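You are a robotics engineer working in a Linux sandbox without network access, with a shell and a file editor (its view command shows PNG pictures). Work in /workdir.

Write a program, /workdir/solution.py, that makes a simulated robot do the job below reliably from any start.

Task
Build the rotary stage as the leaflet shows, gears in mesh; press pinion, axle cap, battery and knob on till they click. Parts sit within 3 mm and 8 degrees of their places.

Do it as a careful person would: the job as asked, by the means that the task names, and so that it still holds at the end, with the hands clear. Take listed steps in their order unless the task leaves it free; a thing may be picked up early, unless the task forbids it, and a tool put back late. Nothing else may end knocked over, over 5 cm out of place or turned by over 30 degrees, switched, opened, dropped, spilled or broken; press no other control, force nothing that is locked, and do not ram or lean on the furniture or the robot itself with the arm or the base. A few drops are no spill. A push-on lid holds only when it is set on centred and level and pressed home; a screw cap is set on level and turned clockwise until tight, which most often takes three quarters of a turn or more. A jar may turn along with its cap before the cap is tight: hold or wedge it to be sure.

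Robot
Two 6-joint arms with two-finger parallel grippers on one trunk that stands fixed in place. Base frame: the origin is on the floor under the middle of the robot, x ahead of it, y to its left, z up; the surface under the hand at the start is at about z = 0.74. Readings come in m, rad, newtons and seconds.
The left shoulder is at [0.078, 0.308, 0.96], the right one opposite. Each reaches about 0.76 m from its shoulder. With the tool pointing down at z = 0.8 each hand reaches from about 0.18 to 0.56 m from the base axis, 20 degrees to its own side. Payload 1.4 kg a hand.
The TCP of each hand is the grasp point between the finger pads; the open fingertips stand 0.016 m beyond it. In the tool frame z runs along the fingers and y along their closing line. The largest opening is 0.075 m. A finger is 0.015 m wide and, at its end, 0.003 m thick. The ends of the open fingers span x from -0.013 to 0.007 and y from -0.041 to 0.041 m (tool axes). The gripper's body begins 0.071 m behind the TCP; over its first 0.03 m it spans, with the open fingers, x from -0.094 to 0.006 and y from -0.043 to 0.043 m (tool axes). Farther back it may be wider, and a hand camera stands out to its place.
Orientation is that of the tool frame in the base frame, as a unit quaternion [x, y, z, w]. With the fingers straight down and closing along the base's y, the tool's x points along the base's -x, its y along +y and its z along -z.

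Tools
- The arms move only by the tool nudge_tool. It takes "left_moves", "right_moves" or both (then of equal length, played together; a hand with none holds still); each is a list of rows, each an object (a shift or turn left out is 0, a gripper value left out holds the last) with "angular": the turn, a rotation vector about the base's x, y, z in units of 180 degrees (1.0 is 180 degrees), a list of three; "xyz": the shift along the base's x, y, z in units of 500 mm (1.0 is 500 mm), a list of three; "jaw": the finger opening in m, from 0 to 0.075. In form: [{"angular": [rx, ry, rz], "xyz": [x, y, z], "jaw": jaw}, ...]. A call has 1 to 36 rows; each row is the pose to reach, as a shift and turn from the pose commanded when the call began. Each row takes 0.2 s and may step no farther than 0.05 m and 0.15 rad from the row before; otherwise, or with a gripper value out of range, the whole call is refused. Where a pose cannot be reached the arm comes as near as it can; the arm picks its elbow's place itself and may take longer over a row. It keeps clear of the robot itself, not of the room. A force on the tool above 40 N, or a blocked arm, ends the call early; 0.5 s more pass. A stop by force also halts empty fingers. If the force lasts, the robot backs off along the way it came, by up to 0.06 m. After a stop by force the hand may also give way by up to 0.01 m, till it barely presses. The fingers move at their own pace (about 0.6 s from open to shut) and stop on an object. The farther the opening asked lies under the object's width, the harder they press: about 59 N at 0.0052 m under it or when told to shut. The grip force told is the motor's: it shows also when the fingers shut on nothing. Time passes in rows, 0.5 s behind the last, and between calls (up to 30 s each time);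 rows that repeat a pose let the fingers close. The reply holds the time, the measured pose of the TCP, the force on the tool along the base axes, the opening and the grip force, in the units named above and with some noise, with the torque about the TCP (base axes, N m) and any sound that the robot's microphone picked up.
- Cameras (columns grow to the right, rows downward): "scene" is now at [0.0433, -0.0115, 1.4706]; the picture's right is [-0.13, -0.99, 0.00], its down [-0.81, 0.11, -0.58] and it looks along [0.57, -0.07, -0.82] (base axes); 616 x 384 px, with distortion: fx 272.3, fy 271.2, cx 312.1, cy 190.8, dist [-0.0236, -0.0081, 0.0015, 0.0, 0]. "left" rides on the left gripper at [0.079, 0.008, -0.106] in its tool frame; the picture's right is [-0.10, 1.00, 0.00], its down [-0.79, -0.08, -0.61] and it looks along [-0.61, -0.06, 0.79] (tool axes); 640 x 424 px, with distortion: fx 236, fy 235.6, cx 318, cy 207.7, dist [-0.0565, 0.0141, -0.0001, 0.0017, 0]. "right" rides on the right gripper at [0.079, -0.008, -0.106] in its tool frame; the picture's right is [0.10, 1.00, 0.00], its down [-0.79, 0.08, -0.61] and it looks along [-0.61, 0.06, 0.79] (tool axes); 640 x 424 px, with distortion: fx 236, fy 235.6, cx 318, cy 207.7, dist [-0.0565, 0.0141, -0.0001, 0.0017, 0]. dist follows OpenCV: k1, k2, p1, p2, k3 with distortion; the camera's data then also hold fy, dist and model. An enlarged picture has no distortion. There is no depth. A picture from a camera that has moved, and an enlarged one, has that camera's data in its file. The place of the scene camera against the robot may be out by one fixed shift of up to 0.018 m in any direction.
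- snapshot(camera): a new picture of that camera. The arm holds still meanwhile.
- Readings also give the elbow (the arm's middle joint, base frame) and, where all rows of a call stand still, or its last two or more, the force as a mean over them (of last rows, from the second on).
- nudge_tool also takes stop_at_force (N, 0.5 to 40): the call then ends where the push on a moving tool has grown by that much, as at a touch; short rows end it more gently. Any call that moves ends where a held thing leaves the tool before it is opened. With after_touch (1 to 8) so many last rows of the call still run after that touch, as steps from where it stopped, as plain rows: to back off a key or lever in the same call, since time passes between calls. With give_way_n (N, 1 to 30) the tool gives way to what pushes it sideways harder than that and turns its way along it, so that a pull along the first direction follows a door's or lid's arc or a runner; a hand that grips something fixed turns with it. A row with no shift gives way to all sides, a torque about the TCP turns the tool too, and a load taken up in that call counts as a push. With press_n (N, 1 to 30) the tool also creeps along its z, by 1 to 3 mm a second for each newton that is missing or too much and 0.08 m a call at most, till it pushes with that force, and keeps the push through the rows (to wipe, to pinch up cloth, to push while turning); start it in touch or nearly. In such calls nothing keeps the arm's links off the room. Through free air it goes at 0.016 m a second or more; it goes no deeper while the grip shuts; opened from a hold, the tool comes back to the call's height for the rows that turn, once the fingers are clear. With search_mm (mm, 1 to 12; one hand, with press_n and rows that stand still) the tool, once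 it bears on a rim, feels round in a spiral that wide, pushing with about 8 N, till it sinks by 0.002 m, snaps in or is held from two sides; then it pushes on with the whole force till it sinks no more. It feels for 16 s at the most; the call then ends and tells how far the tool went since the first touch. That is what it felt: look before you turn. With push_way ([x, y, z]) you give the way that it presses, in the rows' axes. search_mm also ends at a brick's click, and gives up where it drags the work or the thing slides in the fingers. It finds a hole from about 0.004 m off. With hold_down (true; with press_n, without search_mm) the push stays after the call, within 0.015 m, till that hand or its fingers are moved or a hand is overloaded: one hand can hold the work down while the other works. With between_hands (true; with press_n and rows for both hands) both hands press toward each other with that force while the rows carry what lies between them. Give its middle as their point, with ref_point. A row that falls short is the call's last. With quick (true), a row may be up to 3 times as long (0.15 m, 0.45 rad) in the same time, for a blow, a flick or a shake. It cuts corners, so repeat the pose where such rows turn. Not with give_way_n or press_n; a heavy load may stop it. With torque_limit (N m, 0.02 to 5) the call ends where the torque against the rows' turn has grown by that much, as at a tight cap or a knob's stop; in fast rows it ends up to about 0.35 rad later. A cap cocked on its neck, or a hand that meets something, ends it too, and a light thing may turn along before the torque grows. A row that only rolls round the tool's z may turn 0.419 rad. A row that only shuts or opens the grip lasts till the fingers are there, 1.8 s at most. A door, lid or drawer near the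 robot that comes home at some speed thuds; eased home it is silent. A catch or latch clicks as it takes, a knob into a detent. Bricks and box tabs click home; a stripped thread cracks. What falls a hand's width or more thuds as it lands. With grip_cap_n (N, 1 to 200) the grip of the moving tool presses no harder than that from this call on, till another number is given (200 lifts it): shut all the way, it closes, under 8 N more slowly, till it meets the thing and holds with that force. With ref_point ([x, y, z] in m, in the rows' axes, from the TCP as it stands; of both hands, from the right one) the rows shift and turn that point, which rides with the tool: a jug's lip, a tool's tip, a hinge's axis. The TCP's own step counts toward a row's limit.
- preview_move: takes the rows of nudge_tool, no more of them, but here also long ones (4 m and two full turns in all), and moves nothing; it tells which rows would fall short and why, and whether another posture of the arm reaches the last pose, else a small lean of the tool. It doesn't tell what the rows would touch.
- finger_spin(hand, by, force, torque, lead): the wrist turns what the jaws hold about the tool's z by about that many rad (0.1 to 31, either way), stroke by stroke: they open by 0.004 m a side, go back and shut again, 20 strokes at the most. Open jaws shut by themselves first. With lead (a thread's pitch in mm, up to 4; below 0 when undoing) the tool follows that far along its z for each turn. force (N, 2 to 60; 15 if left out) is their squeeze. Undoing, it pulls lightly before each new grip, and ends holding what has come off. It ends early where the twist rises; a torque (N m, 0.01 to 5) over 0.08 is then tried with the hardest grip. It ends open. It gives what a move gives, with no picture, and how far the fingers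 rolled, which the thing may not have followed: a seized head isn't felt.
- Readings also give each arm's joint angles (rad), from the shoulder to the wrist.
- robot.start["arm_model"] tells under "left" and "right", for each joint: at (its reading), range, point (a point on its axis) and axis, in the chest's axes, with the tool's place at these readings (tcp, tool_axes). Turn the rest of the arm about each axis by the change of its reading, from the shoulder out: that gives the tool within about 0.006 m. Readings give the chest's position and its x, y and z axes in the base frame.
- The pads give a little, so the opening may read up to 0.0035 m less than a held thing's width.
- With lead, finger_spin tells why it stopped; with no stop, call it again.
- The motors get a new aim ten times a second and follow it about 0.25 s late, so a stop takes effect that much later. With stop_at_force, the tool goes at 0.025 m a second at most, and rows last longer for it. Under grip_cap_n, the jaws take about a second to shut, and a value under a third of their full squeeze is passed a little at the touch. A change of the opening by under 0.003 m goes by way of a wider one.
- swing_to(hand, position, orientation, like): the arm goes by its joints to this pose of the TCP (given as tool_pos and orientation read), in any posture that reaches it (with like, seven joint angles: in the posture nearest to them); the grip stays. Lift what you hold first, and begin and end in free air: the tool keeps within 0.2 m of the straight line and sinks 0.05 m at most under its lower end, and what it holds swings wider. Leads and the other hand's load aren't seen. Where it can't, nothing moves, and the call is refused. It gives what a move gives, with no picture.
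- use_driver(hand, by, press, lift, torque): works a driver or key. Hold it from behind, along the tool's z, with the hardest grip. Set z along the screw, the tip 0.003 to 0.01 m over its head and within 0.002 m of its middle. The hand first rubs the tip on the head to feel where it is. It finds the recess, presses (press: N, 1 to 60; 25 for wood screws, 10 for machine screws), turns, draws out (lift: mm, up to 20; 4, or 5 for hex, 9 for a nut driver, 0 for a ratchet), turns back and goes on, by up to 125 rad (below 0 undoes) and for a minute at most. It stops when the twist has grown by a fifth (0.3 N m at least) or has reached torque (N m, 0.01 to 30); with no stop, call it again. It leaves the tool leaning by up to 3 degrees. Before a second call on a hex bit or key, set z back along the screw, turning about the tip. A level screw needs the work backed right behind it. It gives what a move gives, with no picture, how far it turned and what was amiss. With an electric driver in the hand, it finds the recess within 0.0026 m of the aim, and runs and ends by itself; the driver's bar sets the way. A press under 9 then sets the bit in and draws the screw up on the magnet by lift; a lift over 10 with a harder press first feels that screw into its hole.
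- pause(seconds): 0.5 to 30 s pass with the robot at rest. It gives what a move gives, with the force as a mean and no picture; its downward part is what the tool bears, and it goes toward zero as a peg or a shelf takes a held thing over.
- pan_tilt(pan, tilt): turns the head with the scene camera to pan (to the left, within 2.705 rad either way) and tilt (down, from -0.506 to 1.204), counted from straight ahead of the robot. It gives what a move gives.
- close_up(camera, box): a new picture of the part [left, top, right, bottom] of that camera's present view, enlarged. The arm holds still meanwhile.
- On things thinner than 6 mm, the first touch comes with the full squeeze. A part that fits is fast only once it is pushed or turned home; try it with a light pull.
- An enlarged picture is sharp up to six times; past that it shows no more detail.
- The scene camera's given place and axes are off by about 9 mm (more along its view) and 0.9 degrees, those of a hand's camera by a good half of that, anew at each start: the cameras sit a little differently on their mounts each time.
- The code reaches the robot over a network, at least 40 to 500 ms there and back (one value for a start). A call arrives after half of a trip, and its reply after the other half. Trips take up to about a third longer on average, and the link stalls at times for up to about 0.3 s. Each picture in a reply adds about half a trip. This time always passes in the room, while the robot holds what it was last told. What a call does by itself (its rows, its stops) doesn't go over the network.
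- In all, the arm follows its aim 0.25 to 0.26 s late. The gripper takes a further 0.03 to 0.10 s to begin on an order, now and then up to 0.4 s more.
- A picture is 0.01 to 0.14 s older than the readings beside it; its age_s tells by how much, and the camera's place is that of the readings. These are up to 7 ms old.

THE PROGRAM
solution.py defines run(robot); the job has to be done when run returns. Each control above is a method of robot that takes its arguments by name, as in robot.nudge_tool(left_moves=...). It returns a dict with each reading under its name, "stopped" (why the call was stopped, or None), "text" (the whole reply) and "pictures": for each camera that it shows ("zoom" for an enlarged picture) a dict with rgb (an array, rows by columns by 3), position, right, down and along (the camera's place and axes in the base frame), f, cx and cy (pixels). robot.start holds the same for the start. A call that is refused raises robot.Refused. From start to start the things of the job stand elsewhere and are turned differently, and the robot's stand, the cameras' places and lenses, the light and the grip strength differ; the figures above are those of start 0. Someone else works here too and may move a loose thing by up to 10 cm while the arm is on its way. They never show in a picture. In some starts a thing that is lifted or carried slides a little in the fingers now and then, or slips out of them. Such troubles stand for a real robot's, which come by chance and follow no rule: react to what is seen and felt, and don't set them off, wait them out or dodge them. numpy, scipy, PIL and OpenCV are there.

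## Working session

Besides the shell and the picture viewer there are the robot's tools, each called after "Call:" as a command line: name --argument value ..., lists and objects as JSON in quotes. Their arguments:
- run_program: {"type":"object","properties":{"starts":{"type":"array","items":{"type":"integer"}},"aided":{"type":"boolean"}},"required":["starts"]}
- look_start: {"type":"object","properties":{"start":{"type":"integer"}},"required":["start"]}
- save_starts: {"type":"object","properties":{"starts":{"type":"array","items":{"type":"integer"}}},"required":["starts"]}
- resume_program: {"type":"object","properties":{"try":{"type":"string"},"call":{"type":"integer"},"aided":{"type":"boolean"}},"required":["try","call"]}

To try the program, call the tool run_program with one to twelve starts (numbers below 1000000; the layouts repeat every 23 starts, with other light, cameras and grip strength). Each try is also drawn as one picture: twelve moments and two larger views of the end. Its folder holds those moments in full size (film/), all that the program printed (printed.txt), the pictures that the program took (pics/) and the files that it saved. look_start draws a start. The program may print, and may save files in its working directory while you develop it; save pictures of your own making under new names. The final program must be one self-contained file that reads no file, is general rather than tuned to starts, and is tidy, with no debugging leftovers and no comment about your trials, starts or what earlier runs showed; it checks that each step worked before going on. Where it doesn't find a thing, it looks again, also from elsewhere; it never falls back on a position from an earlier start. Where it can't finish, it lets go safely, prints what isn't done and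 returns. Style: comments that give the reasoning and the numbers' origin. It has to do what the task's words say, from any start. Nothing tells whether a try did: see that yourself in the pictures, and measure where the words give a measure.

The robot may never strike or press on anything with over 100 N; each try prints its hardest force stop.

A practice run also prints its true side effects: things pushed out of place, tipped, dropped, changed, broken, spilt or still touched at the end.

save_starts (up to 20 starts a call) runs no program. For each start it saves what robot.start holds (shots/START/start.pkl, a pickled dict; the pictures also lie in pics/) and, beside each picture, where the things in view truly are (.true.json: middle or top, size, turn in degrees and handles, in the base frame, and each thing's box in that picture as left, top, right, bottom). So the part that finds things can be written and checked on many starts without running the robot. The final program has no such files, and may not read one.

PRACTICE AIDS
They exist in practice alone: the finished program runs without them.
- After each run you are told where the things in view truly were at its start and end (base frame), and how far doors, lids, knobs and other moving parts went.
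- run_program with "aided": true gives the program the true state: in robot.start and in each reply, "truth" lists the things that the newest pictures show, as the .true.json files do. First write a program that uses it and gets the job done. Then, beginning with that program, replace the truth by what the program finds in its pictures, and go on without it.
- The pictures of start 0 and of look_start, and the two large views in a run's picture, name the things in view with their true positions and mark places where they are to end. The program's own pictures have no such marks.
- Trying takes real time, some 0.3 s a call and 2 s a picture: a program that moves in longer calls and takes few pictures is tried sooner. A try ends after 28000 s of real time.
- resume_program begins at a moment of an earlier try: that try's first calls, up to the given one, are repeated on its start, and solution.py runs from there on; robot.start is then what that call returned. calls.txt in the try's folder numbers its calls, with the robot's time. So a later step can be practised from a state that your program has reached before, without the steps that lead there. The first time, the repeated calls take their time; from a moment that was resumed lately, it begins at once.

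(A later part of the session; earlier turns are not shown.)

```bash
cd /workdir; cat src/a_geometry.py src/b_models.py
```

```text
import copy
import itertools
import math
import re

import cv2
import numpy as np
from scipy.spatial import ConvexHull
from scipy.spatial.transform import Rotation

# Lengths are in mm and angles in degrees, except where they go to or come from the robot.
# A pose is a 4 x 4 matrix that takes a body's own coordinates to those of its parent frame.

UP = np.array([0.0, 0.0, 1.0])


def pose(shift=(0, 0, 0), turn=None):
    result = np.eye(4)
    result[:3, 3] = shift
    if turn is not None:
        result[:3, :3] = turn
    return result


def spin(vector):
    """The turn that a rotation vector (degrees) stands for."""
    return cv2.Rodrigues(np.radians(np.asarray(vector, float)))[0]


def spin_of(turn):
    return np.degrees(Rotation.from_matrix(turn[:3, :3]).as_rotvec())


def upright(x, y, z, yaw=0.0):
    return pose((x, y, z), spin((0, 0, yaw)))


def raised(frame, by):
    return pose(UP * by) @ frame


def inverse(frame):
    return pose(-frame[:3, :3].T @ frame[:3, 3], frame[:3, :3].T)


def carry(frame, points):
    return np.asarray(points, float) @ frame[:3, :3].T + frame[:3, 3]


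def turned(frame, vector, pivot):
    """The frame after a turn about a point of its parent frame."""
    turn = spin(vector)
    return pose(pivot - turn @ pivot, turn) @ frame


def unit(vectors):
    vectors = np.asarray(vectors, float)
    return vectors / np.maximum(np.linalg.norm(vectors, axis=-1, keepdims=True), 1e-9)


def heading(vector):
    return math.degrees(math.atan2(vector[1], vector[0]))


def toward(angle):
    return np.array([math.cos(math.radians(angle)), math.sin(math.radians(angle)), 0.0])


def wrap(angle, period=360.0):
    return (angle + period / 2) % period - period / 2


def lean(frame):
    """By how many degrees a body's z axis is off its parent's."""
    return math.degrees(math.acos(np.clip(frame[2, 2], -1, 1)))


def levelling(axis, goal=UP):
    """The shortest turn that lays axis on goal."""
    cross = np.cross(axis, goal)
    return unit(cross) * math.degrees(math.atan2(np.linalg.norm(cross), np.dot(axis, goal)))


def by_score(result):
    return result[0]


def circle(radius, at=(0, 0), corners=48, phase=0.0):
    angles = math.radians(phase) + np.arange(corners) * 2 * np.pi / corners
    return np.asarray(at, float) + radius * np.c_[np.cos(angles), np.sin(angles)]


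def oblong(length, width, at=(0, 0), rounding=0.0):
    signs = ((1, 1), (-1, 1), (-1, -1), (1, -1))
    arcs = [circle(rounding, (sx * (length / 2 - rounding), sy * (width / 2 - rounding)), 16, 90 * k)
            [:5 if rounding else 1] for k, (sx, sy) in enumerate(signs)]
    return np.vstack(arcs) + at


def toothed(teeth, flank):
    """A gear's outline with a tooth on the x axis; flank lists (radius, half thickness), root to tip."""
    side = np.array([(math.sqrt(r * r - h * h), h) for r, h in flank])
    tooth = np.vstack([side * (1, -1), side[::-1]])
    return np.vstack([tooth @ spin((0, 0, 360 * k / teeth))[:2, :2].T for k in range(teeth)])


# An edge is sought as a fall in one mix of red, green and blue from inside a face to outside it.
BRIGHT, DARK, EITHER, UNSEEN = "bright", "dark", "either", None
MIXES = {BRIGHT: (.33, .34, .33), DARK: (-.33, -.34, -.33), EITHER: (.33, .34, .33),
         "red": (.8, -.4, -.4), "orange": (.7, -.1, -.6), "yellow": (.45, .35, -.8),
         "green": (-.6, .9, -.3), "blue": (-.65, -.1, .75)}
MIX_NAMES = list(MIXES)
MIX_WEIGHTS = np.array([MIXES[name] for name in MIX_NAMES], np.float32)


class Solid:
    """An outline with holes, drawn upward from z0 to z1.

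    rim, foot, side and crease tell how the edges show: those of the top, the bottom and the wall against
    what lies behind, and that of an end against its own wall. A hole shows only its nearer edge, as
    bore tells; without a bore it is a window, with edges like those outside.
    """

    def __init__(self, outline, z0, z1, holes=(), fillet=0.0, foot_fillet=0.0,
                 rim=BRIGHT, crease=BRIGHT, foot=UNSEEN, side=UNSEEN, bore=BRIGHT):
        self.z0, self.z1, self.fillet, self.foot_fillet = z0, z1, fillet, foot_fillet
        self.shows = dict(rim=rim, crease=crease, foot=foot, side=side, bore=bore)
        loops = [outline] + [hole[::-1] for hole in holes]
        self.count = len(outline)
        self.start = np.vstack(loops)
        self.run = np.vstack([np.roll(loop, -1, 0) - loop for loop in loops])
        self.normal = unit(np.c_[self.run[:, 1], -self.run[:, 0]])
        self.corners = np.array([(*xy, z) for z in (z0, z1) for xy in outline])
        self.middle = outline.mean(0)
        radii = np.linalg.norm(outline - self.middle, axis=1)
        self.radius, self.round = radii.max(), self.count > 12 and np.ptp(radii) < 1e-6

    def edges(self, eye, step):
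        """Rows of (point, direction along the edge, direction out of the face, mix) as seen from eye."""
        lengths = np.linalg.norm(self.run, axis=1)
        ends = np.cumsum(lengths)
        marks = np.arange(step / 2, ends[-1], step)
        k = np.searchsorted(ends, marks)
        flat = self.start[k] + self.run[k] * (1 - (ends[k] - marks) / lengths[k])[:, None]
        zeros = np.zeros(len(k))
        # A circle's edge is taken as smooth, or its corners would seem to tell how it is turned.
        out = np.c_[np.where((self.round & (k < self.count))[:, None], unit(flat - self.middle), self.normal[k]), zeros]
        along = np.c_[-out[:, 1], out[:, 0], zeros]
        faces = np.einsum("ij,ij->i", eye[:2] - self.start, self.normal) > 0
        outer, facing = (k < self.count) | (not self.shows["bore"]), faces[k]

        # On a face seen at under 8 degrees, holes and print blur into its outline.
        steep = abs(eye[2] - self.z1) > 0.14 * np.maximum(np.linalg.norm(eye[:2] - flat, axis=1), math.hypot(*eye[:2]))
        rows, bulky = [], (k < self.count) & (self.z1 - self.z0 > 1)
        for contour, z, fillet, way in (("rim", self.z1, self.fillet, 1), ("foot", self.z0, self.foot_fillet, -1)):
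            # A rounded edge shows where the line of sight grazes it.
            sharp = np.c_[flat, zeros + z]
            core = sharp - fillet * (out + way * UP)
            normal = unit(np.cross(along, core - eye))
            grazed = core + fillet * normal * np.sign(np.einsum("ij,ij->i", normal, out + way * UP))[:, None]
            if (eye[2] - z) * way > 0:
                kinds = [(contour, grazed, out, outer & ~facing & (steep | bulky)),
                         ("crease", sharp, out, outer & facing & steep), ("bore", sharp, out, ~outer & steep)]
            else:
                kinds = [(contour, grazed, way * UP + 0 * out, outer & facing & (steep | bulky))]
            rows += [np.c_[points, along, outward, zeros + MIX_NAMES.index(self.shows[kind])][chosen]
                     for kind, points, outward, chosen in kinds if self.shows[kind]]
        if self.shows["side"]:
            heights = np.arange(self.z0 + self.foot_fillet + step / 2, self.z1 - self.fillet, step)
            for i in np.flatnonzero(faces[:self.count] != np.roll(faces[:self.count], 1)):
                outward = unit(self.normal[i] + self.normal[(i - 1) % self.count])
                rows += [[[*self.start[i], z, *UP, *outward, 0, MIX_NAMES.index(self.shows["side"])]] for z in heights]
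        return np.vstack(rows) if rows else np.zeros((0, 10))

    def covers(self, flat):
        """Which points of the plane lie within the outline and in no hole."""
        rise = flat[:, 1:] - self.start[:, 1]
        crossed = (rise >= 0) != (rise >= self.run[:, 1])
        where = self.start[:, 0] + rise * self.run[:, 0] / np.where(self.run[:, 1] == 0, 1, self.run[:, 1])
        return (crossed & (where > flat[:, :1])).sum(1) % 2 == 1

    def hides(self, points, eye):
        """Which points this solid hides from eye. The first 0.4 mm don't count: edges lie on solids."""
        rays = eye - points
        rise = np.where(np.abs(rays[:, 2]) < 1e-6, 1e-6, rays[:, 2])
        low, high = (self.z0 - points[:, 2]) / rise, (self.z1 - 0.4 * self.fillet - points[:, 2]) / rise
        enter = np.maximum(np.minimum(low, high), (0.4 + self.fillet + self.foot_fillet) / np.linalg.norm(rays, axis=1))
        leave = np.minimum(np.maximum(low, high), 1)
        a, d = points[:, :2] + enter[:, None] * rays[:, :2], (leave - enter)[:, None] * rays[:, :2]
        nearest = np.clip(np.einsum("ij,ij->i", self.middle - a, d) / (np.einsum("ij,ij->i", d, d) + 1e-9), 0, 1)
        hidden = (enter < leave) & (np.linalg.norm(a + nearest[:, None] * d - self.middle, axis=1) < self.radius)
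        if hidden.any():
            a, d = a[hidden], d[hidden]
            gx, gy = self.start[:, 0] - a[:, :1], self.start[:, 1] - a[:, 1:]
            skew = d[:, :1] * self.run[:, 1] - d[:, 1:] * self.run[:, 0] + 1e-12
            on_ray, on_edge = (gx * self.run[:, 1] - gy * self.run[:, 0]) / skew, (gx * d[:, 1:] - gy * d[:, :1]) / skew
            hidden[hidden] = ((on_ray > 0) & (on_ray < 1) & (on_edge >= 0) & (on_edge < 1)).any(1) | self.covers(a)
        return hidden

    def distance(self, points):
        """How far points are from this solid; 0 within it."""
        gap = points[:, None, :2] - self.start
        share = np.clip(np.einsum("ijk,jk->ij", gap, self.run) / np.einsum("jk,jk->j", self.run, self.run), 0, 1)
        aside = np.linalg.norm(gap - share[..., None] * self.run, axis=2).min(1) * ~self.covers(points[:, :2])
        return np.hypot(aside, np.maximum(0, np.maximum(points[:, 2] - self.z1, self.z0 - points[:, 2])))


class Hull:
    """A convex piece of any shape. It hides what lies within margin of it; only its contour shows."""

    def __init__(self, corners, shows=UNSEEN, margin=0.0):
        self.hull, self.shows, self.margin = ConvexHull(corners), shows, margin

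    def edges(self, eye, step):
        hull, rows = self.hull, [np.zeros((0, 10))]
        faces = hull.equations[:, :3] @ eye + hull.equations[:, 3] > 0
        for i, k in zip(*np.nonzero(faces[:, None] & ~faces[hull.neighbors] & bool(self.shows))):
            a, b = hull.points[np.delete(hull.simplices[i], k)]
            marks = np.arange(step / 2, np.linalg.norm(b - a), step)[:, None]
            rest = np.r_[unit(b - a), unit(a - hull.points.mean(0)), MIX_NAMES.index(self.shows)]
            rows.append(np.c_[a + marks * unit(b - a), rest + 0 * marks])
        return np.vstack(rows)

    def hides(self, points, eye):
        normals, offsets = self.hull.equations[:, :3], self.hull.equations[:, 3] - self.margin
        height, slope = points @ normals.T + offsets, (eye - points) @ normals.T + 1e-9
        crossing = -height / slope
        enter = np.maximum(np.where(slope < 0, crossing, 0).max(1), 0)
        leave = np.minimum(np.where(slope > 0, crossing, 1).min(1), 1)
        return (leave - enter) * np.linalg.norm(eye - points, axis=1) > 0.5


# ---------------------------------------------------------------- the kit and the gripper

# All sizes were measured on the kit. The base's frame lies on the middle of the plate's top, with x to
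# the right and y away as the leaflet draws it. A part's frame lies on the middle of its foot.

TABLE = -12.0  # the plate is 10 mm thick and stands on 2 mm feet
SPINDLE, AXLE, DIAL = (0.0, 0.0), (46.94, 27.1), (79.0, -79.0)
MOTOR, BATTERY = (62.53, -2.21), (-28.0, -74.0)
SOCKETS = [tuple(70 * toward(angle)[:2]) for angle in (85, 200, 312)]


def cradle(at, length, width, gap, height, wall=2.88):
    """Two brackets that leave a gap for the fingers in the middle of each long side."""
    x, y = length / 2, width / 2
    bracket = np.array([(gap / 2, y), (gap / 2, y - wall), (x - wall, y - wall), (x - wall, wall - y),
                        (gap / 2, wall - y), (gap / 2, -y), (x, -y), (x, y)])
    return [Solid(bracket * sign + at, 0, height) for sign in (1, -1)]


def pin(radius, at, z0, z1):
    return Solid(circle(radius, at), z0, z1, fillet=0.5, rim=EITHER, crease=UNSEEN, side=DARK)


BASE = [Solid(oblong(200, 200, rounding=4), -10, 0, fillet=3.5, foot_fillet=3.5, crease=UNSEEN, foot=BRIGHT),
        *[Solid(circle(13.42, at), 0, 10, [circle(10.42, at)]) for at in SOCKETS],
        *cradle(MOTOR, 42.8, 32.8, 16.35, 11), *cradle(BATTERY, 81.9, 27.9, 32.3, 9),
        pin(5, SPINDLE, 0, 35.8), pin(3, AXLE, 23.8, 41.2), pin(3, DIAL, 6, 16.2),
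        Solid(circle(6.87, AXLE), 0, 23.8, rim=EITHER, side=DARK),
        Solid(circle(8, DIAL, 6, 30), 0, 6, rim=DARK, crease=EITHER, side=DARK, foot=DARK),
        *[Solid(circle(3.3, at), 0, 1.5, rim=DARK, crease=UNSEEN, foot=DARK)
          for at in ((87, 87), (-87, 87), (-87, -87))]]


def dyed(colour, **others):
    return {"rim": colour, "foot": colour, "side": colour, **others}


def gear(teeth, root, tip, colour, holes=()):
    flank = [(root + share * (tip - root), half) for share, half in ((0, 2.05), (.5, 1.88), (.78, 1.3), (1, .53))]
    return Solid(toothed(teeth, flank), 0, 9.5, holes, **dyed(colour))


SHAPES = {
    "bush": [Solid(circle(9), 0, 24, [circle(5.5)], 0.3, 0.3, **dyed("yellow", crease=EITHER, bore=EITHER))],
    "motor": [Solid(oblong(36, 26, rounding=0.5), 0, 22, (), 0.3, 1.8, **dyed(EITHER, crease=EITHER)),
              Solid(circle(5.8), 22, 24.1, **dyed("yellow", crease=UNSEEN)),
              Solid(circle(2.45), 24.1, 32.7, fillet=0.7, rim=EITHER, crease=UNSEEN, side=EITHER)],
    "pinion": [gear(10, 11.58, 17.4, "red"), Solid(circle(7.27), 9.5, 17.6, fillet=0.5, rim=EITHER)],
    "idler": [gear(12, 14.6, 20.4, "yellow", [circle(3.4)])],
    "cap": [Solid(circle(8), 0, 11.7, fillet=1.3, foot_fillet=0.5, **dyed("green", crease=UNSEEN))],
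    "gear": [gear(24, 32.47, 38.4, "blue"), Solid(circle(15.93), 9.5, 23.4, [circle(8.5)], rim=EITHER)],
    "post": [Solid(circle(10), 0, 42.8, (), 1.7, 1.7, **dyed(DARK, crease=UNSEEN)),
             Solid(circle(5.5), 42.8, 47.5, rim=UNSEEN, crease=UNSEEN)],  # its ball mirrors the room
    "battery": [Solid(oblong(75, 20.8), 0, 23.6, **dyed(DARK, crease=EITHER))],
    "knob": [Solid(circle(10.25), 0, 11, **dyed("orange", rim=UNSEEN, crease=UNSEEN)),
             Solid(circle(9.8), 11, 17, fillet=1.5, **dyed("orange", crease=UNSEEN, foot=UNSEEN))],
    "platter": [Solid(circle(85, corners=96), 0, 7.9, [oblong(27.9, 34.2, (x, 0), 4) for x in (31, -31)],
                      **dyed(DARK, crease=UNSEEN, bore=UNSEEN)),
                *[Solid(oblong(9.4, 1.8, (77.9, 0)) @ spin(UP * angle)[:2, :2], 7.9, 8) for angle in range(0, 360, 30)]],
}


UPRIGHT, ACROSS, ON_SIDE, ON_END, INVERTED = (0, 0, 0), (0, 0, 90), (90, 0, 0), (0, 90, 0), (180, 0, 0)


def patch(length, width, z):
    """Points all over an oblong about the z axis."""
    return np.array(list(itertools.product(np.linspace(-length, length, 25) / 2, np.linspace(-width, width, 11) / 2, [z])))


class Kind:
    """What there is to know about one kind of part.

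    paint: the colour by which it is sought; the grey motor is sought by its brass collar.
    period: the turn after which it looks the same (0 if it is round).
    grips: (the turn that takes the y axis to the pads' closing line, the width between the pads).
    holds: (the fingertips' height over its foot, how far they reach past its axis when leaning most).
    entry: how far above its seat it first meets its counterpart.
    topples: the turns to the other postures in which it can rest, but for those as good as upright.
    mark: where a label or a bore tells one face from the opposite one.
    catches: where a fingertip can drag it without tipping it, pressing on it or else from behind.
    """

    def __init__(self, name, paint, period, grips, holds, entry, topples=(), mark=None, catches=(), behind=False, clicks=False):
        self.name, self.paint, self.period, self.grips, self.holds = name, paint, period, grips, holds
        self.entry, self.mark, self.catches, self.behind, self.clicks = entry, mark, catches, behind, clicks
        self.solids = SHAPES[name]
        self.painted = {"motor": self.solids[1:2], "platter": self.solids[:1]}.get(name, self.solids)
        self.corners = np.vstack([solid.corners for solid in self.solids])
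        self.height = max(solid.z1 for solid in self.solids)
        self.middle = UP * self.solids[0].z1 / 2
        self.size = max(self.solids[0].radius, self.height / 2)
        self.rests = [pose(turn=spin(turn)) @ pose(-self.middle) for turn in [UPRIGHT, *topples]]
        self.rests = [pose(-UP * carry(rest, self.corners)[:, 2].min()) @ rest for rest in self.rests]

    def in_shade(self):
        """The same kind where it catches the light and so may be lighter than the shadow beside it."""
        twin = copy.deepcopy(self)
        for solid in twin.solids:
            solid.shows = {edge: EITHER if shows == DARK else shows for edge, shows in solid.shows.items()}
        return twin

    def yaws(self, rest, step):
        """The turns, some step apart, in which a posture looks different."""
        period = self.period if abs(rest[2, 2]) > 0.9 else 360
        return np.arange(0, period, min(step, period / 6)) if period else [0]


KINDS = {kind.name: kind for kind in (
    Kind("bush", "yellow", 0, [(UPRIGHT, 18)], [(9, 0), (13, 0)], 35.8, [ON_END]),
    Kind("motor", "yellow", 180, [(UPRIGHT, 26), (ACROSS, 36)], [(14, 7)], 11, [ON_SIDE, ON_END],
         catches=[(10, 0, 22), (-10, 0, 22)]),
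    Kind("pinion", "red", 36, [(ACROSS, 34.8)], [(2, 2), (4, 2)], 9, [ON_END, INVERTED], catches=[(0, 0, 17.6)], clicks=True),
    Kind("idler", "yellow", 30, [(UPRIGHT, 40.8)], [(2, 2), (4, 2)], 17.4, [ON_END], catches=[(0, 0, 9.5)]),
    Kind("cap", "green", 0, [(UPRIGHT, 16)], [(3, 0)], 7.2, [ON_END, INVERTED], patch(9, 9, 0), [(0, 0, 11.7)], clicks=True),
    Kind("gear", "blue", 15, [(UPRIGHT, 32)], [(13, 0)], 11.8, catches=[(0, 0, 19)]),
    Kind("post", DARK, 0, [(UPRIGHT, 20)], [(18, 0), (24, 0), (29, 0)], 10, [ON_END]),
    Kind("battery", DARK, 180, [(UPRIGHT, 21), (ON_SIDE, 23.6)], [(13, 7)], 9, [ON_SIDE, ON_END, INVERTED],
         patch(40, 13, 23.6), [(0, 19, 19), (0, -19, 19), (46, 0, 19), (-46, 0, 19)], behind=True, clicks=True),
    Kind("knob", "orange", 0, [(UPRIGHT, 21)], [(4, 0)], 10.2, [ON_END, INVERTED], patch(9, 9, 0), [(0, 0, 17)], clicks=True),
    Kind("platter", DARK, 180, [(ACROSS, 34.2)], [(0.5, 7), (2.5, -1)], 8.4))}

# The leaflet's steps in their order, each part with its seat. The gears' turns are the leaflet's, in
# which they mesh.
STEPS = [("bush", upright(*SPINDLE, 0)), ("motor", upright(*MOTOR, 0)), ("pinion", upright(*MOTOR, 24, 7.2)),
         ("idler", upright(*AXLE, 23.8, 15)), ("cap", upright(*AXLE, 34)), ("gear", upright(*SPINDLE, 24)),
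         *[("post", upright(*at, 0)) for at in SOCKETS],
         ("battery", upright(*BATTERY, 0)), ("knob", upright(*DIAL, 6)), ("platter", upright(*SPINDLE, 48))]
BLOCK, HUB = 20.0, 9.0  # the heights of the block on which the platter is laid out, and of its hub, sunk in that


class Part:
    def __init__(self, kind, frame):
        self.kind, self.frame, self.seated = kind, frame, False

    @property
    def middle(self):
        return carry(self.frame, self.kind.middle)

    @property
    def top(self):
        return carry(self.frame, self.kind.corners)[:, 2].max()


# A finger's cross-sections at its tip, knee and root; y counts from the face of the pad.
FINGER = np.array([[(3.4, 0, 15.8), (4, 2.6, 15.8), (-6.5, 1.9, 15.8), (-6.5, 0, 15.8)],
                   [(10.1, 0, -11.3), (4.6, 6.9, -11.3), (-28.8, 6, -11.9), (-28.8, 0, -11.9)],
                   [(6, 0, -58), (5.3, 24.7, -58), (-60, 28, -50), (-60, 0, -46)]])


def fingers(opening, shows=UNSEEN, margin=0.0):
    """Both fingers in the tool's frame, each as two wedges."""
    return [Hull((np.vstack(FINGER[k:k + 2]) + (0, opening / 2, 0)) * (1, side, 1), shows, margin)
            for side in (1, -1) for k in (0, 1)]


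# Fingers, gripper, camera and wrist, generously, as they hide things from the head.
ARM_END = [*fingers(34, margin=4), Hull(np.array(list(itertools.product((-105, 20), (-60, 60), (-230, -55))), float)),
           Hull(np.array(list(itertools.product((0, 105), (-30, 30), (-135, -80))), float))]
```

```bash
cd /workdir; cat src/c_vision.py; cat src/e_plan.py
```

```text
# ---------------------------------------------------------------- fitting shapes to pictures

class View:
    """An enlarged picture, which is a plain pinhole picture."""

    def __init__(self, picture):
        self.rgb = picture["rgb"].astype(np.float32)
        self.size = np.array(self.rgb.shape[1::-1])
        self.f, self.centre = picture["f"], np.array([picture["cx"], picture["cy"]])
        self.camera = camera_pose(picture)
        self.blind, self.height_doubt = [], 2.5  # what rides with the camera; how sure its height is (mm)

    def pixels(self, points):
        return self.centre + self.f * points[..., :2] / np.maximum(points[..., 2:], 1.0)

    def rays(self, pixels):
        flat = (np.asarray(pixels, float) - self.centre) / self.f
        return np.concatenate([flat, np.ones(flat.shape[:-1] + (1,))], -1)

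    def at_height(self, point, height):
        """The point at that height which is in line with the camera and the point given."""
        ray = unit(point - self.camera[:3, 3])
        return self.camera[:3, 3] + ray * (height - self.camera[2, 3]) / min(ray[2], -0.05)

    def likeliest(self, point, guess, spreads):
        """Of the points in line with the camera and the one given, that nearest to a guess with these spreads."""
        ray = (point - self.camera[:3, 3]) / spreads
        return self.camera[:3, 3] + ray * spreads * (ray @ ((guess - self.camera[:3, 3]) / spreads)) / (ray @ ray)

    def holds(self, pixels, border):
        return np.all((pixels >= border) & (pixels <= self.size - 1 - border), -1)

    def colours(self, pixels, blur=0.0):
        image = cv2.GaussianBlur(self.rgb, (0, 0), blur) if blur > 0.4 else self.rgb
        pixels = pixels.astype(np.float32)
        return cv2.remap(image, pixels[..., 0], pixels[..., 1], cv2.INTER_LINEAR, borderMode=cv2.BORDER_REPLICATE)


def camera_pose(picture):
    left, _, right = np.linalg.svd(np.array([picture["right"], picture["down"], picture["along"]]).T)
    return pose(1000 * np.array(picture["position"]), left @ right)


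def hidden(points, others):
    """Which points (camera frame) lie behind one of the others, given as (solids, pose) pairs."""
    result = np.zeros(len(points), bool)
    for solids, frame in others:
        back = inverse(frame)
        local = carry(back, points)
        for solid in solids:
            result |= solid.hides(local, back[:3, 3])
    return result


class Edges:
    """The points of a body's edges that a view should show, with their normals in the picture."""

    def __init__(self, view, solids, frame, others=(), step=2.0, border=4):
        rows = np.vstack([solid.edges(inverse(frame)[:3, 3], step) for solid in solids])
        points = carry(frame, rows[:, :3])
        pixels = view.pixels(points)
        along = view.pixels(points + 0.1 * rows[:, 3:6] @ frame[:3, :3].T) - pixels
        out = view.pixels(points + 0.1 * rows[:, 6:9] @ frame[:3, :3].T) - pixels
        normals = unit(along[:, ::-1] * (1, -1))
        normals *= np.where(np.einsum("ij,ij->i", normals, out) < 0, -1, 1)[:, None]
        # An edge seen nearly end on has no clear direction in the picture.
        keep = (points[:, 2] > 20) & view.holds(pixels, border)
        keep &= np.linalg.norm(along, axis=1) * points[:, 2] / view.f > 0.025
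        keep[keep] = ~hidden(points[keep], [(solids, frame), *others])
        self.view, self.keep, self.points, self.depths = view, keep, rows[keep, :3], points[keep, 2]
        self.pixels, self.normals, self.mix = pixels[keep], normals[keep], rows[keep, 9].astype(int)

    def falls(self, pixels, blur):
        """How much each edge's mix falls across it at these pixels (edges x places x 2)."""
        across = self.normals[:, None] * max(1.0, blur)
        change = self.view.colours(pixels - across, blur) - self.view.colours(pixels + across, blur)
        fall = np.einsum("ijk,ik->ij", change, MIX_WEIGHTS[self.mix])
        return np.where((self.mix == MIX_NAMES.index(EITHER))[:, None], np.abs(fall), fall)

    def seek(self, reach):
        """Finds the best edge within reach (pixels) of each point: its offset, and its worth from 0 to 1."""
        stride = max(0.5, reach / 10)
        offsets = np.arange(-math.ceil(reach / stride) - 1, math.ceil(reach / stride) + 2) * stride
        fall = self.falls(self.pixels[:, None] + offsets[:, None] * self.normals[:, None], max(0.8, stride))
        mid = fall[:, 1:-1]
        peaks = (mid >= fall[:, :-2]) & (mid > fall[:, 2:]) & (mid > FAINTEST)
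        merit = peaks * np.sqrt(np.clip(mid, 0, 60)) * np.exp(-0.5 * (offsets[1:-1] / (0.6 * reach)) ** 2)
        row, best = np.arange(len(fall)), merit.argmax(1) + 1
        before, top, after = fall[row, best - 1], fall[row, best], fall[row, best + 1]
        offset = offsets[best] + stride * np.clip(0.5 * (after - before) / np.maximum(2 * top - before - after, 1e-3), -1, 1)
        return offset, (merit.max(1) > 0) * np.clip(top / CLEAR, 0, 1)


FAINTEST, CLEAR = 2.5, 14.0  # grey levels across an edge: just above the grain, and beyond doubt


def doubt(shift, turn, axes=np.eye(3)):
    """The weights of a prior pose from its spreads (mm, degrees), each one number or three along axes."""
    weights = np.zeros((6, 6))
    weights[:3, :3] = axes @ np.diag(np.ones(3) / np.square(turn)) @ axes.T
    weights[3:, 3:] = axes @ np.diag(np.ones(3) / np.square(shift)) @ axes.T
    return weights


class Fit:
    """The pose in the camera's frame at which a body's edges lie on those of one or more views.

    The prior pose counts with the weights given, for turns about pivot. Each round seeks edges within
    a smaller reach (mm across the line of sight). Afterward, share tells how much of the outline
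    was found where it should be, found how many mm of edge that is, and spread how sure the pose is.
    """

    def __init__(self, views, solids, prior, weights, pivot, reaches, others=(), begin=None, step=1.5):
        self.frame = prior if begin is None else begin
        self.share, self.found, self.spread = 0.0, 0.0, np.linalg.inv(weights)
        for reach in reaches:
            marks = [self.gather(view, solids, others, step * max(1.0, reach / 2), reach) for view in views]
            marks = np.vstack(marks)
            if len(marks) < 6:
                self.share = self.found = 0.0
                return
            for narrow in (1.0, 0.7, 0.5, 0.35, 0.35):
                miss = self.improve(marks, prior, weights, pivot, narrow)
            good = (marks[:, 6] > 0.25) & (np.abs(miss) < np.maximum(0.3 * marks[:, 8], 2 * marks[:, 7]))
            self.share, self.found = good.mean(), good.sum() * step * max(1.0, reach / 2)
            self.marks, self.good = marks, good

    def gather(self, view, solids, others, step, reach):
        """Rows of (point, normal, place of the edge found, worth, noise, reach), as tangents of angles."""
        edges = Edges(view, solids, self.frame, others, step)
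        if not len(edges.points):
            return np.zeros((0, 9))
        pixels = max(2.0, reach * view.f / np.median(edges.depths))
        offset, worth = edges.seek(pixels)
        place = np.einsum("ij,ij->i", edges.normals, edges.pixels - view.centre) + offset
        # Neighbouring points share their errors, so noise is per 4 mm of edge: 0.3 pixels and 0.06 mm.
        noise = np.hypot(np.hypot(0.3, 0.04 * pixels) / view.f, 0.06 / edges.depths)
        return np.c_[edges.points, edges.normals, place / view.f, worth, noise * max(1.0, 4 / step) ** 0.5,
                     np.full(len(place), pixels / view.f)]

    def improve(self, marks, prior, weights, pivot, narrow):
        """One Gauss-Newton step, with Tukey's weights against edges of other things."""
        points, normals = carry(self.frame, marks[:, :3]), marks[:, 3:5]
        centre = carry(self.frame @ inverse(prior), pivot)
        place = np.einsum("ij,ij->i", normals, points[:, :2] / points[:, 2:])
        miss = marks[:, 5] - place
        slope = np.c_[normals, -place] / points[:, 2:]
        jacobian = np.c_[np.radians(np.cross(points - centre, slope)), slope]
        limit = np.maximum(1.5 * narrow * marks[:, 8], 2 * marks[:, 7])
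        weight = marks[:, 6] * np.clip(1 - (miss / limit) ** 2, 0, 1) ** 2 / marks[:, 7] ** 2
        off = np.r_[spin_of(self.frame[:3, :3] @ prior[:3, :3].T), centre - pivot]
        self.spread = np.linalg.inv(jacobian.T @ (weight[:, None] * jacobian) + weights)
        change = self.spread @ (jacobian.T @ (weight * miss) - weights @ off)
        self.frame = pose(change[3:]) @ turned(self.frame, change[:3], centre)
        return miss


def sweep(view, solids, frames, reach, others=(), step=3.0, keep=1):
    """Slides trial poses over the picture by up to reach (mm). Gives the best as (pose slid, trial pose)."""
    results = []
    for frame in frames:
        edges = Edges(view, solids, frame, others, step)
        if len(edges.points) < 6:
            continue
        depth = np.median(edges.depths)
        stride = max(1.0, reach * view.f / depth / 12)
        grid = np.arange(-12, 13) * stride
        shifts = np.stack(np.meshgrid(grid, grid), -1).reshape(-1, 2)
        score = np.tanh(edges.falls(edges.pixels[:, None] + shifts, 0.7 * stride) / (1.5 * CLEAR)).mean(0)
        best = score.argmax()
        middle = edges.pixels.mean(0)
        ray, moved = view.rays(middle), view.rays(middle + shifts[best])
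        results.append((score[best], pose(depth * (moved - ray)) @ frame, frame))
    return [result[1:] for result in sorted(results, key=lambda result: -result[0])[:keep]]


# ---------------------------------------------------------------- choosing hand and grip

# The stretch of table that belongs to this job, in the base's frame: the table ends before it, the
# leaflet stands behind it, and other work lies to both sides.
NEAR, FAR = np.array([-560, -235]), np.array([560, 275])

TILTS = (-20, -10, 0, 10, 20, 27, 33, 38, 42, 46, 50, 53, 56)
PICK_ROOM, RELEASE_ROOM = 14, 6  # how much wider than the part the fingers stand (mm)

# Rolled on its side, the hand can take the platter by the rim, which is in reach 100 mm sooner than the
# bar between its windows. At this tilt the gripper just clears the table. With the fingertips' middle at
# this place in the platter's frame, the pads overlap the rim by 12 mm and touch it when so far apart.
RIM_TILT, RIM_TIP, RIM_SPAN = 58, (-70.4, 0, 0.8), 16.8

# A cost of 1 stands for a posture that is a little awkward. A new grip or a drag is worth a few of those.
DETOUR, DRAG, LAST_RESORT, IMPOSSIBLE = 2.0, 3.5, 10.0, 1e3


def gripper_points(opening):
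    """Points on the outside of fingers, body and camera in the tool's frame, some 5 mm apart below."""
    rings = np.vstack([np.linspace(FINGER[0], FINGER[1], 7), np.linspace(FINGER[1], FINGER[2], 7)[1:]])
    skin = np.vstack([np.linspace(rings[:, k], rings[:, k + 1], count, endpoint=False).reshape(-1, 3)
                      for k, count in enumerate((2, 5, 2))] + [rings[:, 3]]) + (0, opening / 2, 0)
    body = [(x, y, z) for y in np.linspace(-50, 50, 9) for x, z in
            [(8, -104), (8, -83), *[(x, -62) for x in np.linspace(-94, 8, 8)]]]
    case = np.array([(62, -119), (96, -93), (110, -111), (76, -137)])  # 42 x 42 x 23 mm, behind the lens
    camera = [(x, y, z) for y in (-21, -7, 7, 21) for k in range(3) for x, z in np.linspace(case[k], case[k + 1], 4)]
    stalk = np.linspace((8, 0, -102), (62, 0, -102), 6)
    return np.vstack([skin, skin * (1, -1, 1), body, camera, stalk])


class Relief:
    """The heights of the things on a 1 mm grid, grown sideways by each of the margins."""

    MARGINS, CORNER, SIZE = (1, 2, 4, 6, 9), np.array([-750, -550]), np.array([1500, 950])

    def __init__(self, things):
        # The leaflet's easel leans back from a line 250 mm behind the middle of the base.
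        x, y = np.meshgrid(*(start + np.arange(count) for start, count in zip(self.CORNER, self.SIZE)))
        heights = np.maximum(TABLE, np.where(np.abs(x) < 250, 1.5 * (y - 250), TABLE)).astype(np.float32)
        blocks = []
        for solids, frame in things:
            for solid in solids:
                corners = carry(frame, solid.corners)
                outline = corners[:solid.count] if lean(frame) < 3 else corners[ConvexHull(corners[:, :2]).vertices]
                blocks.append((corners[:, 2].max(), np.round(outline[:, :2] - self.CORNER).astype(np.int32)))
        for top, outline in sorted(blocks, key=lambda block: block[0]):
            cv2.fillPoly(heights, [outline], float(top))
        self.grown = [cv2.dilate(heights, cv2.getStructuringElement(cv2.MORPH_ELLIPSE, (2 * margin + 1,) * 2)).ravel()
                      for margin in self.MARGINS]

    def cells(self, points):
        cells = np.clip(np.round(points[..., :2] - self.CORNER).astype(int), 0, self.SIZE - 1)
        return cells[..., 1] * self.SIZE[0] + cells[..., 0]

    def bare(self, outline):
        """Whether the table is bare within an outline and for 4 mm around it."""
        rim = np.linspace(outline, np.roll(outline, 1, 0), 8).reshape(-1, outline.shape[1])
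        points = np.linspace(rim.mean(0), rim, 4)
        return self.grown[2][self.cells(points)].max() <= TABLE and points[..., 1].min() > NEAR[1] + 25

    def clearance(self, tools, opening):
        """The least gap (mm) at each tool pose. Fingertips may come right down on what is below them."""
        local = gripper_points(opening)
        points = (local @ tools[:, :3, :3].transpose(0, 2, 1) + tools[:, None, :3, 3]).astype(np.float32)
        cells, ease = self.cells(points), np.where(local[:, 2] > -5, 30, 1)
        gaps = [np.minimum(margin, (points[..., 2] - grown[cells] + 0.5) * ease)
                for margin, grown in zip(self.MARGINS, self.grown)]
        return np.max(gaps, 0).min(1)


def upright_grip(tilt, low, past):
    """The tool's pose in a part's frame with the lowest corner of the fingertips at height low.

    The part's axis runs through the middle of upright pads, and ever nearer to that corner the more
    they lean, so that the pads bear on it as far down as they can. On flat sides the whole
    overlap bears, so there leaning pads had better reach on past the axis.
    """
    turn = tool_turn(0, tilt)
    ahead = past * max(0, tilt) / max(TILTS) - math.copysign(5 - abs(tilt) / 12, tilt)
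    return pose((ahead, 0, low) - turn @ FINGER[0, 0 if tilt >= 0 else 3], turn)


class Move:
    """One hand taking a part to a goal, with grip as the tool's pose in the part's frame.

    A drag has no width, and for its goal a list of shifts to pass through.
    """

    def __init__(self, cost, hand, grip, width, goal, to_seat=False):
        self.cost, self.hand, self.grip, self.width, self.goal, self.to_seat = cost, hand, grip, width, goal, to_seat


class Stop:
    """A pose for a part, with the cost of each grip there and the cost of the way on to the seat."""

    def __init__(self, frame, costs, onward):
        self.frame, self.costs, self.onward = frame, costs, onward
        self.least = costs.min(2)  # a grip's twins are all one to the part


class Planner:
    """Finds the easiest way to its seat for one part, with either hand, among the things given."""

    def __init__(self, hands, part, things, failed):
        self.hands, self.kind, self.frame, self.failed = hands, part.kind, part.frame, failed
        self.relief, self.toppled, kind = Relief(things), lean(part.frame) > 45, part.kind
        grips = [(pose(turn=spin(turn)) @ upright_grip(tilt, *hold), width, 0.1 * rank)
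                 for turn, width in kind.grips if turn != ON_SIDE for tilt in TILTS for rank, hold in enumerate(kind.holds)]
        self.for_seat = len(grips)
        if self.toppled:
            # The hand can lean from -40 to 53 degrees over the table, which just turns a part by a quarter.
            grips += [(pose(kind.middle, spin(turn) @ tool_turn(0, tilt + quarter)) @ pose((1.5, 0, 2 - TIP[2])), width, 0.3)
                      for turn, width in kind.grips for tilt in (0, 20, 38, 50, 53) for quarter in range(0, 360, 90)]
        if kind.name == "platter":
            grips += [(upright(0, 0, 0, yaw) @ pose(RIM_TIP, tool_turn(0, RIM_TILT, roll)) @ pose(-TIP), RIM_SPAN, 0.0)
                      for yaw in range(0, 180, 10) for roll in (90, -90)]
        self.twins = np.array([upright(0, 0, 0, yaw) for yaw in range(0, 360, kind.period or 10)])
        grips, self.widths, self.dislike = (np.array(column) for column in zip(*grips))
        self.grips = self.twins @ grips[:, None]

    def effort(self, hand, tools, openings):
        """How awkward each tool pose is, from the arm's posture and the room around the hand."""
        # Nearly upright fingers bear best on a part and give the camera its best view.
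        down = -tools[..., 2, 2]
        cost = np.where(down < 0.5, IMPOSSIBLE, (np.degrees(np.arccos(np.clip(down, -1, 1))) / 55) ** 2)
        for rise, least_bend in ((0, LEAST_BEND + 5), (35, LEAST_BEND - 3)):
            # A nearly straight elbow has little reach to spare, and turns small errors into large ones. The
            # reach is only known to some 8 mm, so the last of it isn't ruled out.
            angles = hand.angles_for(raised(tools, rise))
            bend, slack = angles[..., 2], np.delete(np.minimum(angles - LOWEST, HIGHEST - angles), 2, -1).min(-1)
            cost += np.where((bend + rise == 0) | (bend > 150) | (slack < 3), IMPOSSIBLE, LAST_RESORT * (bend < least_bend)
                             + (np.maximum(0, 45 - bend) / 17) ** 3 / 2 + (np.maximum(0, 14 - slack) / 8) ** 2 / 2)
        for opening in np.unique(openings):
            chosen = (cost < IMPOSSIBLE) & (openings == opening)
            if chosen.any():
                gap = self.relief.clearance(tools[chosen], opening)
                cost[chosen] += np.where(gap < 1, IMPOSSIBLE, ((9 - gap) / 4) ** 2)
        for tool in (tool for other, tool in self.failed if other is hand):
            # Where a hand has failed, it had better come in turned by 25 degrees or more.
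            near = np.linalg.norm(tools[..., :2, 3] - tool[:2, 3], axis=-1) < 45
            cost += 2 * near * np.exp(-np.square(tools[..., :3, :3] - tool[:3, :3]).sum((-1, -2)) / 0.25)
        return cost

    def stop(self, frame, room=PICK_ROOM, onward=IMPOSSIBLE):
        tools = frame @ self.grips
        # The pads should close on the level, except on the platter's rim.
        extra = self.dislike[:, None] + (self.widths[:, None] != RIM_SPAN) * (tools[..., 2, 1] / 0.2) ** 2
        return Stop(frame, np.array([self.effort(hand, tools, self.widths[:, None] + room) + extra for hand in self.hands]), onward)

    def best(self, start, stops):
        """The move from start to one of the stops that costs least with all that follows it."""
        total = np.array([start.least + stop.least + stop.onward for stop in stops])
        index, side, grip = np.unravel_index(total.argmin(), total.shape)
        first, second = start.costs[side, grip].argmin(), stops[index].costs[side, grip].argmin()
        goal = stops[index].frame @ self.twins[second] @ inverse(self.twins[first])
        return Move(total.min(), self.hands[side], self.grips[grip, first], self.widths[grip], goal, index == 0)

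    def halts(self):
        """Poses on bare table near the base in which the part can be gripped anew."""
        shoulders, kind, spots = np.array([hand.shoulder[:2, 3] for hand in self.hands]), self.kind, []
        for spot in sorted(itertools.product(range(-225, 226, 15), range(-180, 166, 15)),
                           key=lambda spot: np.linalg.norm(shoulders - spot, axis=1).max()):
            if all(math.dist(spot, other) > 55 for other in spots) and self.relief.bare(circle(min(kind.size + 19, 90), spot, 12)):
                spots.append(spot)
        rests = kind.rests if self.toppled else kind.rests[:1]
        return [upright(*spot, levels(kind, FAR)[0], yaw) @ rest for spot in spots[:6 if self.toppled else 16] for rest in rests
                for yaw in (kind.yaws(rest, 30) if kind.period == 180 or 45 < lean(rest) < 135 else [0])]

    def best_drag(self, hand, stops, move):
        """The move given, or a better one in which shut fingertips draw the part over bare table.

        Rolled on its side, the hand reaches 35 mm farther. Paths grow in steps of 15 mm toward the
        shoulder or across.
        """
        outward = heading((self.frame - hand.shoulder)[:3, 3])
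        turns = [tool_turn(outward + yaw, tilt, roll) for yaw in (0, 25, -25) for tilt in (30, 38, 45, 52, 58)
                 for roll in (0, 90, -90, 105, -105)]
        points = carry(self.frame, self.kind.catches)
        tools = np.array([pose(point - turn @ SHUT_TIP, turn) for point in points for turn in turns])
        # From behind a part, a finger only draws it across the side that it touches.
        pulls = np.repeat(unit((self.frame[:3, 3] - points) * (1, 1, 0)), len(turns), 0)
        steps = np.array([(1, 0, 0), (1, 1, 0), (1, -1, 0), (0, 1, 0), (0, -1, 0)]) @ spin(-UP * outward) * -15
        outline, shut = carry(self.frame, self.kind.corners[:self.kind.solids[0].count]), np.zeros(1)
        paths, seen = [([np.zeros(3)], self.effort(hand, tools, shut))], set()
        for path, costs in paths:
            spent = DRAG + costs.min() + np.linalg.norm(np.diff(path, axis=0), axis=1).sum() / 80
            if spent > move.cost:
                continue
            total = spent + self.best(self.stop(pose(path[-1]) @ self.frame), stops).cost
            if total < move.cost and len(path) > 1:
                move = Move(total, hand, inverse(self.frame) @ tools[costs.argmin()], 0, path[1:])
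            for step in steps:
                shift = path[-1] + step
                if tuple(shift.round(1)) in seen or np.linalg.norm(shift) > 250 or not self.relief.bare(outline + shift):
                    continue
                onward = np.maximum(costs + IMPOSSIBLE * self.kind.behind * (pulls @ unit(step) < 0.6), self.effort(hand, pose(shift) @ tools, shut))
                if onward.min() < IMPOSSIBLE:
                    seen.add(tuple(shift.round(1)))
                    paths.append((path + [shift], onward))
        return move

    def first_move(self, seat):
        """The move to the seat or, where that is awkward, one after which the rest is easier."""
        start, stops = self.stop(self.frame), [self.stop(seat, RELEASE_ROOM, 0)]
        stops[0].least[:, self.for_seat:] = IMPOSSIBLE
        move, placing = self.best(start, stops), stops[0].least.min()
        if move.cost > start.least.min() + placing + DETOUR or move.cost > placing + DRAG:
            stops += [self.stop(halt) for halt in self.halts()]
            for _ in range(3 if self.toppled else 1):
                for stop in stops[1:]:
                    # The platter had better not be carried across the stage by its rim.
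                    across = self.kind.name == "platter" and stop.frame[0, 3] * self.frame[0, 3] < 0
                    stop.onward = self.best(stop, stops).cost + DETOUR * (1 + across)
            move = self.best(start, stops)
        if move.cost > placing + DRAG and self.kind.catches and lean(self.frame) < 3:
            for hand in self.hands:
                move = self.best_drag(hand, stops, move)
        return move
```

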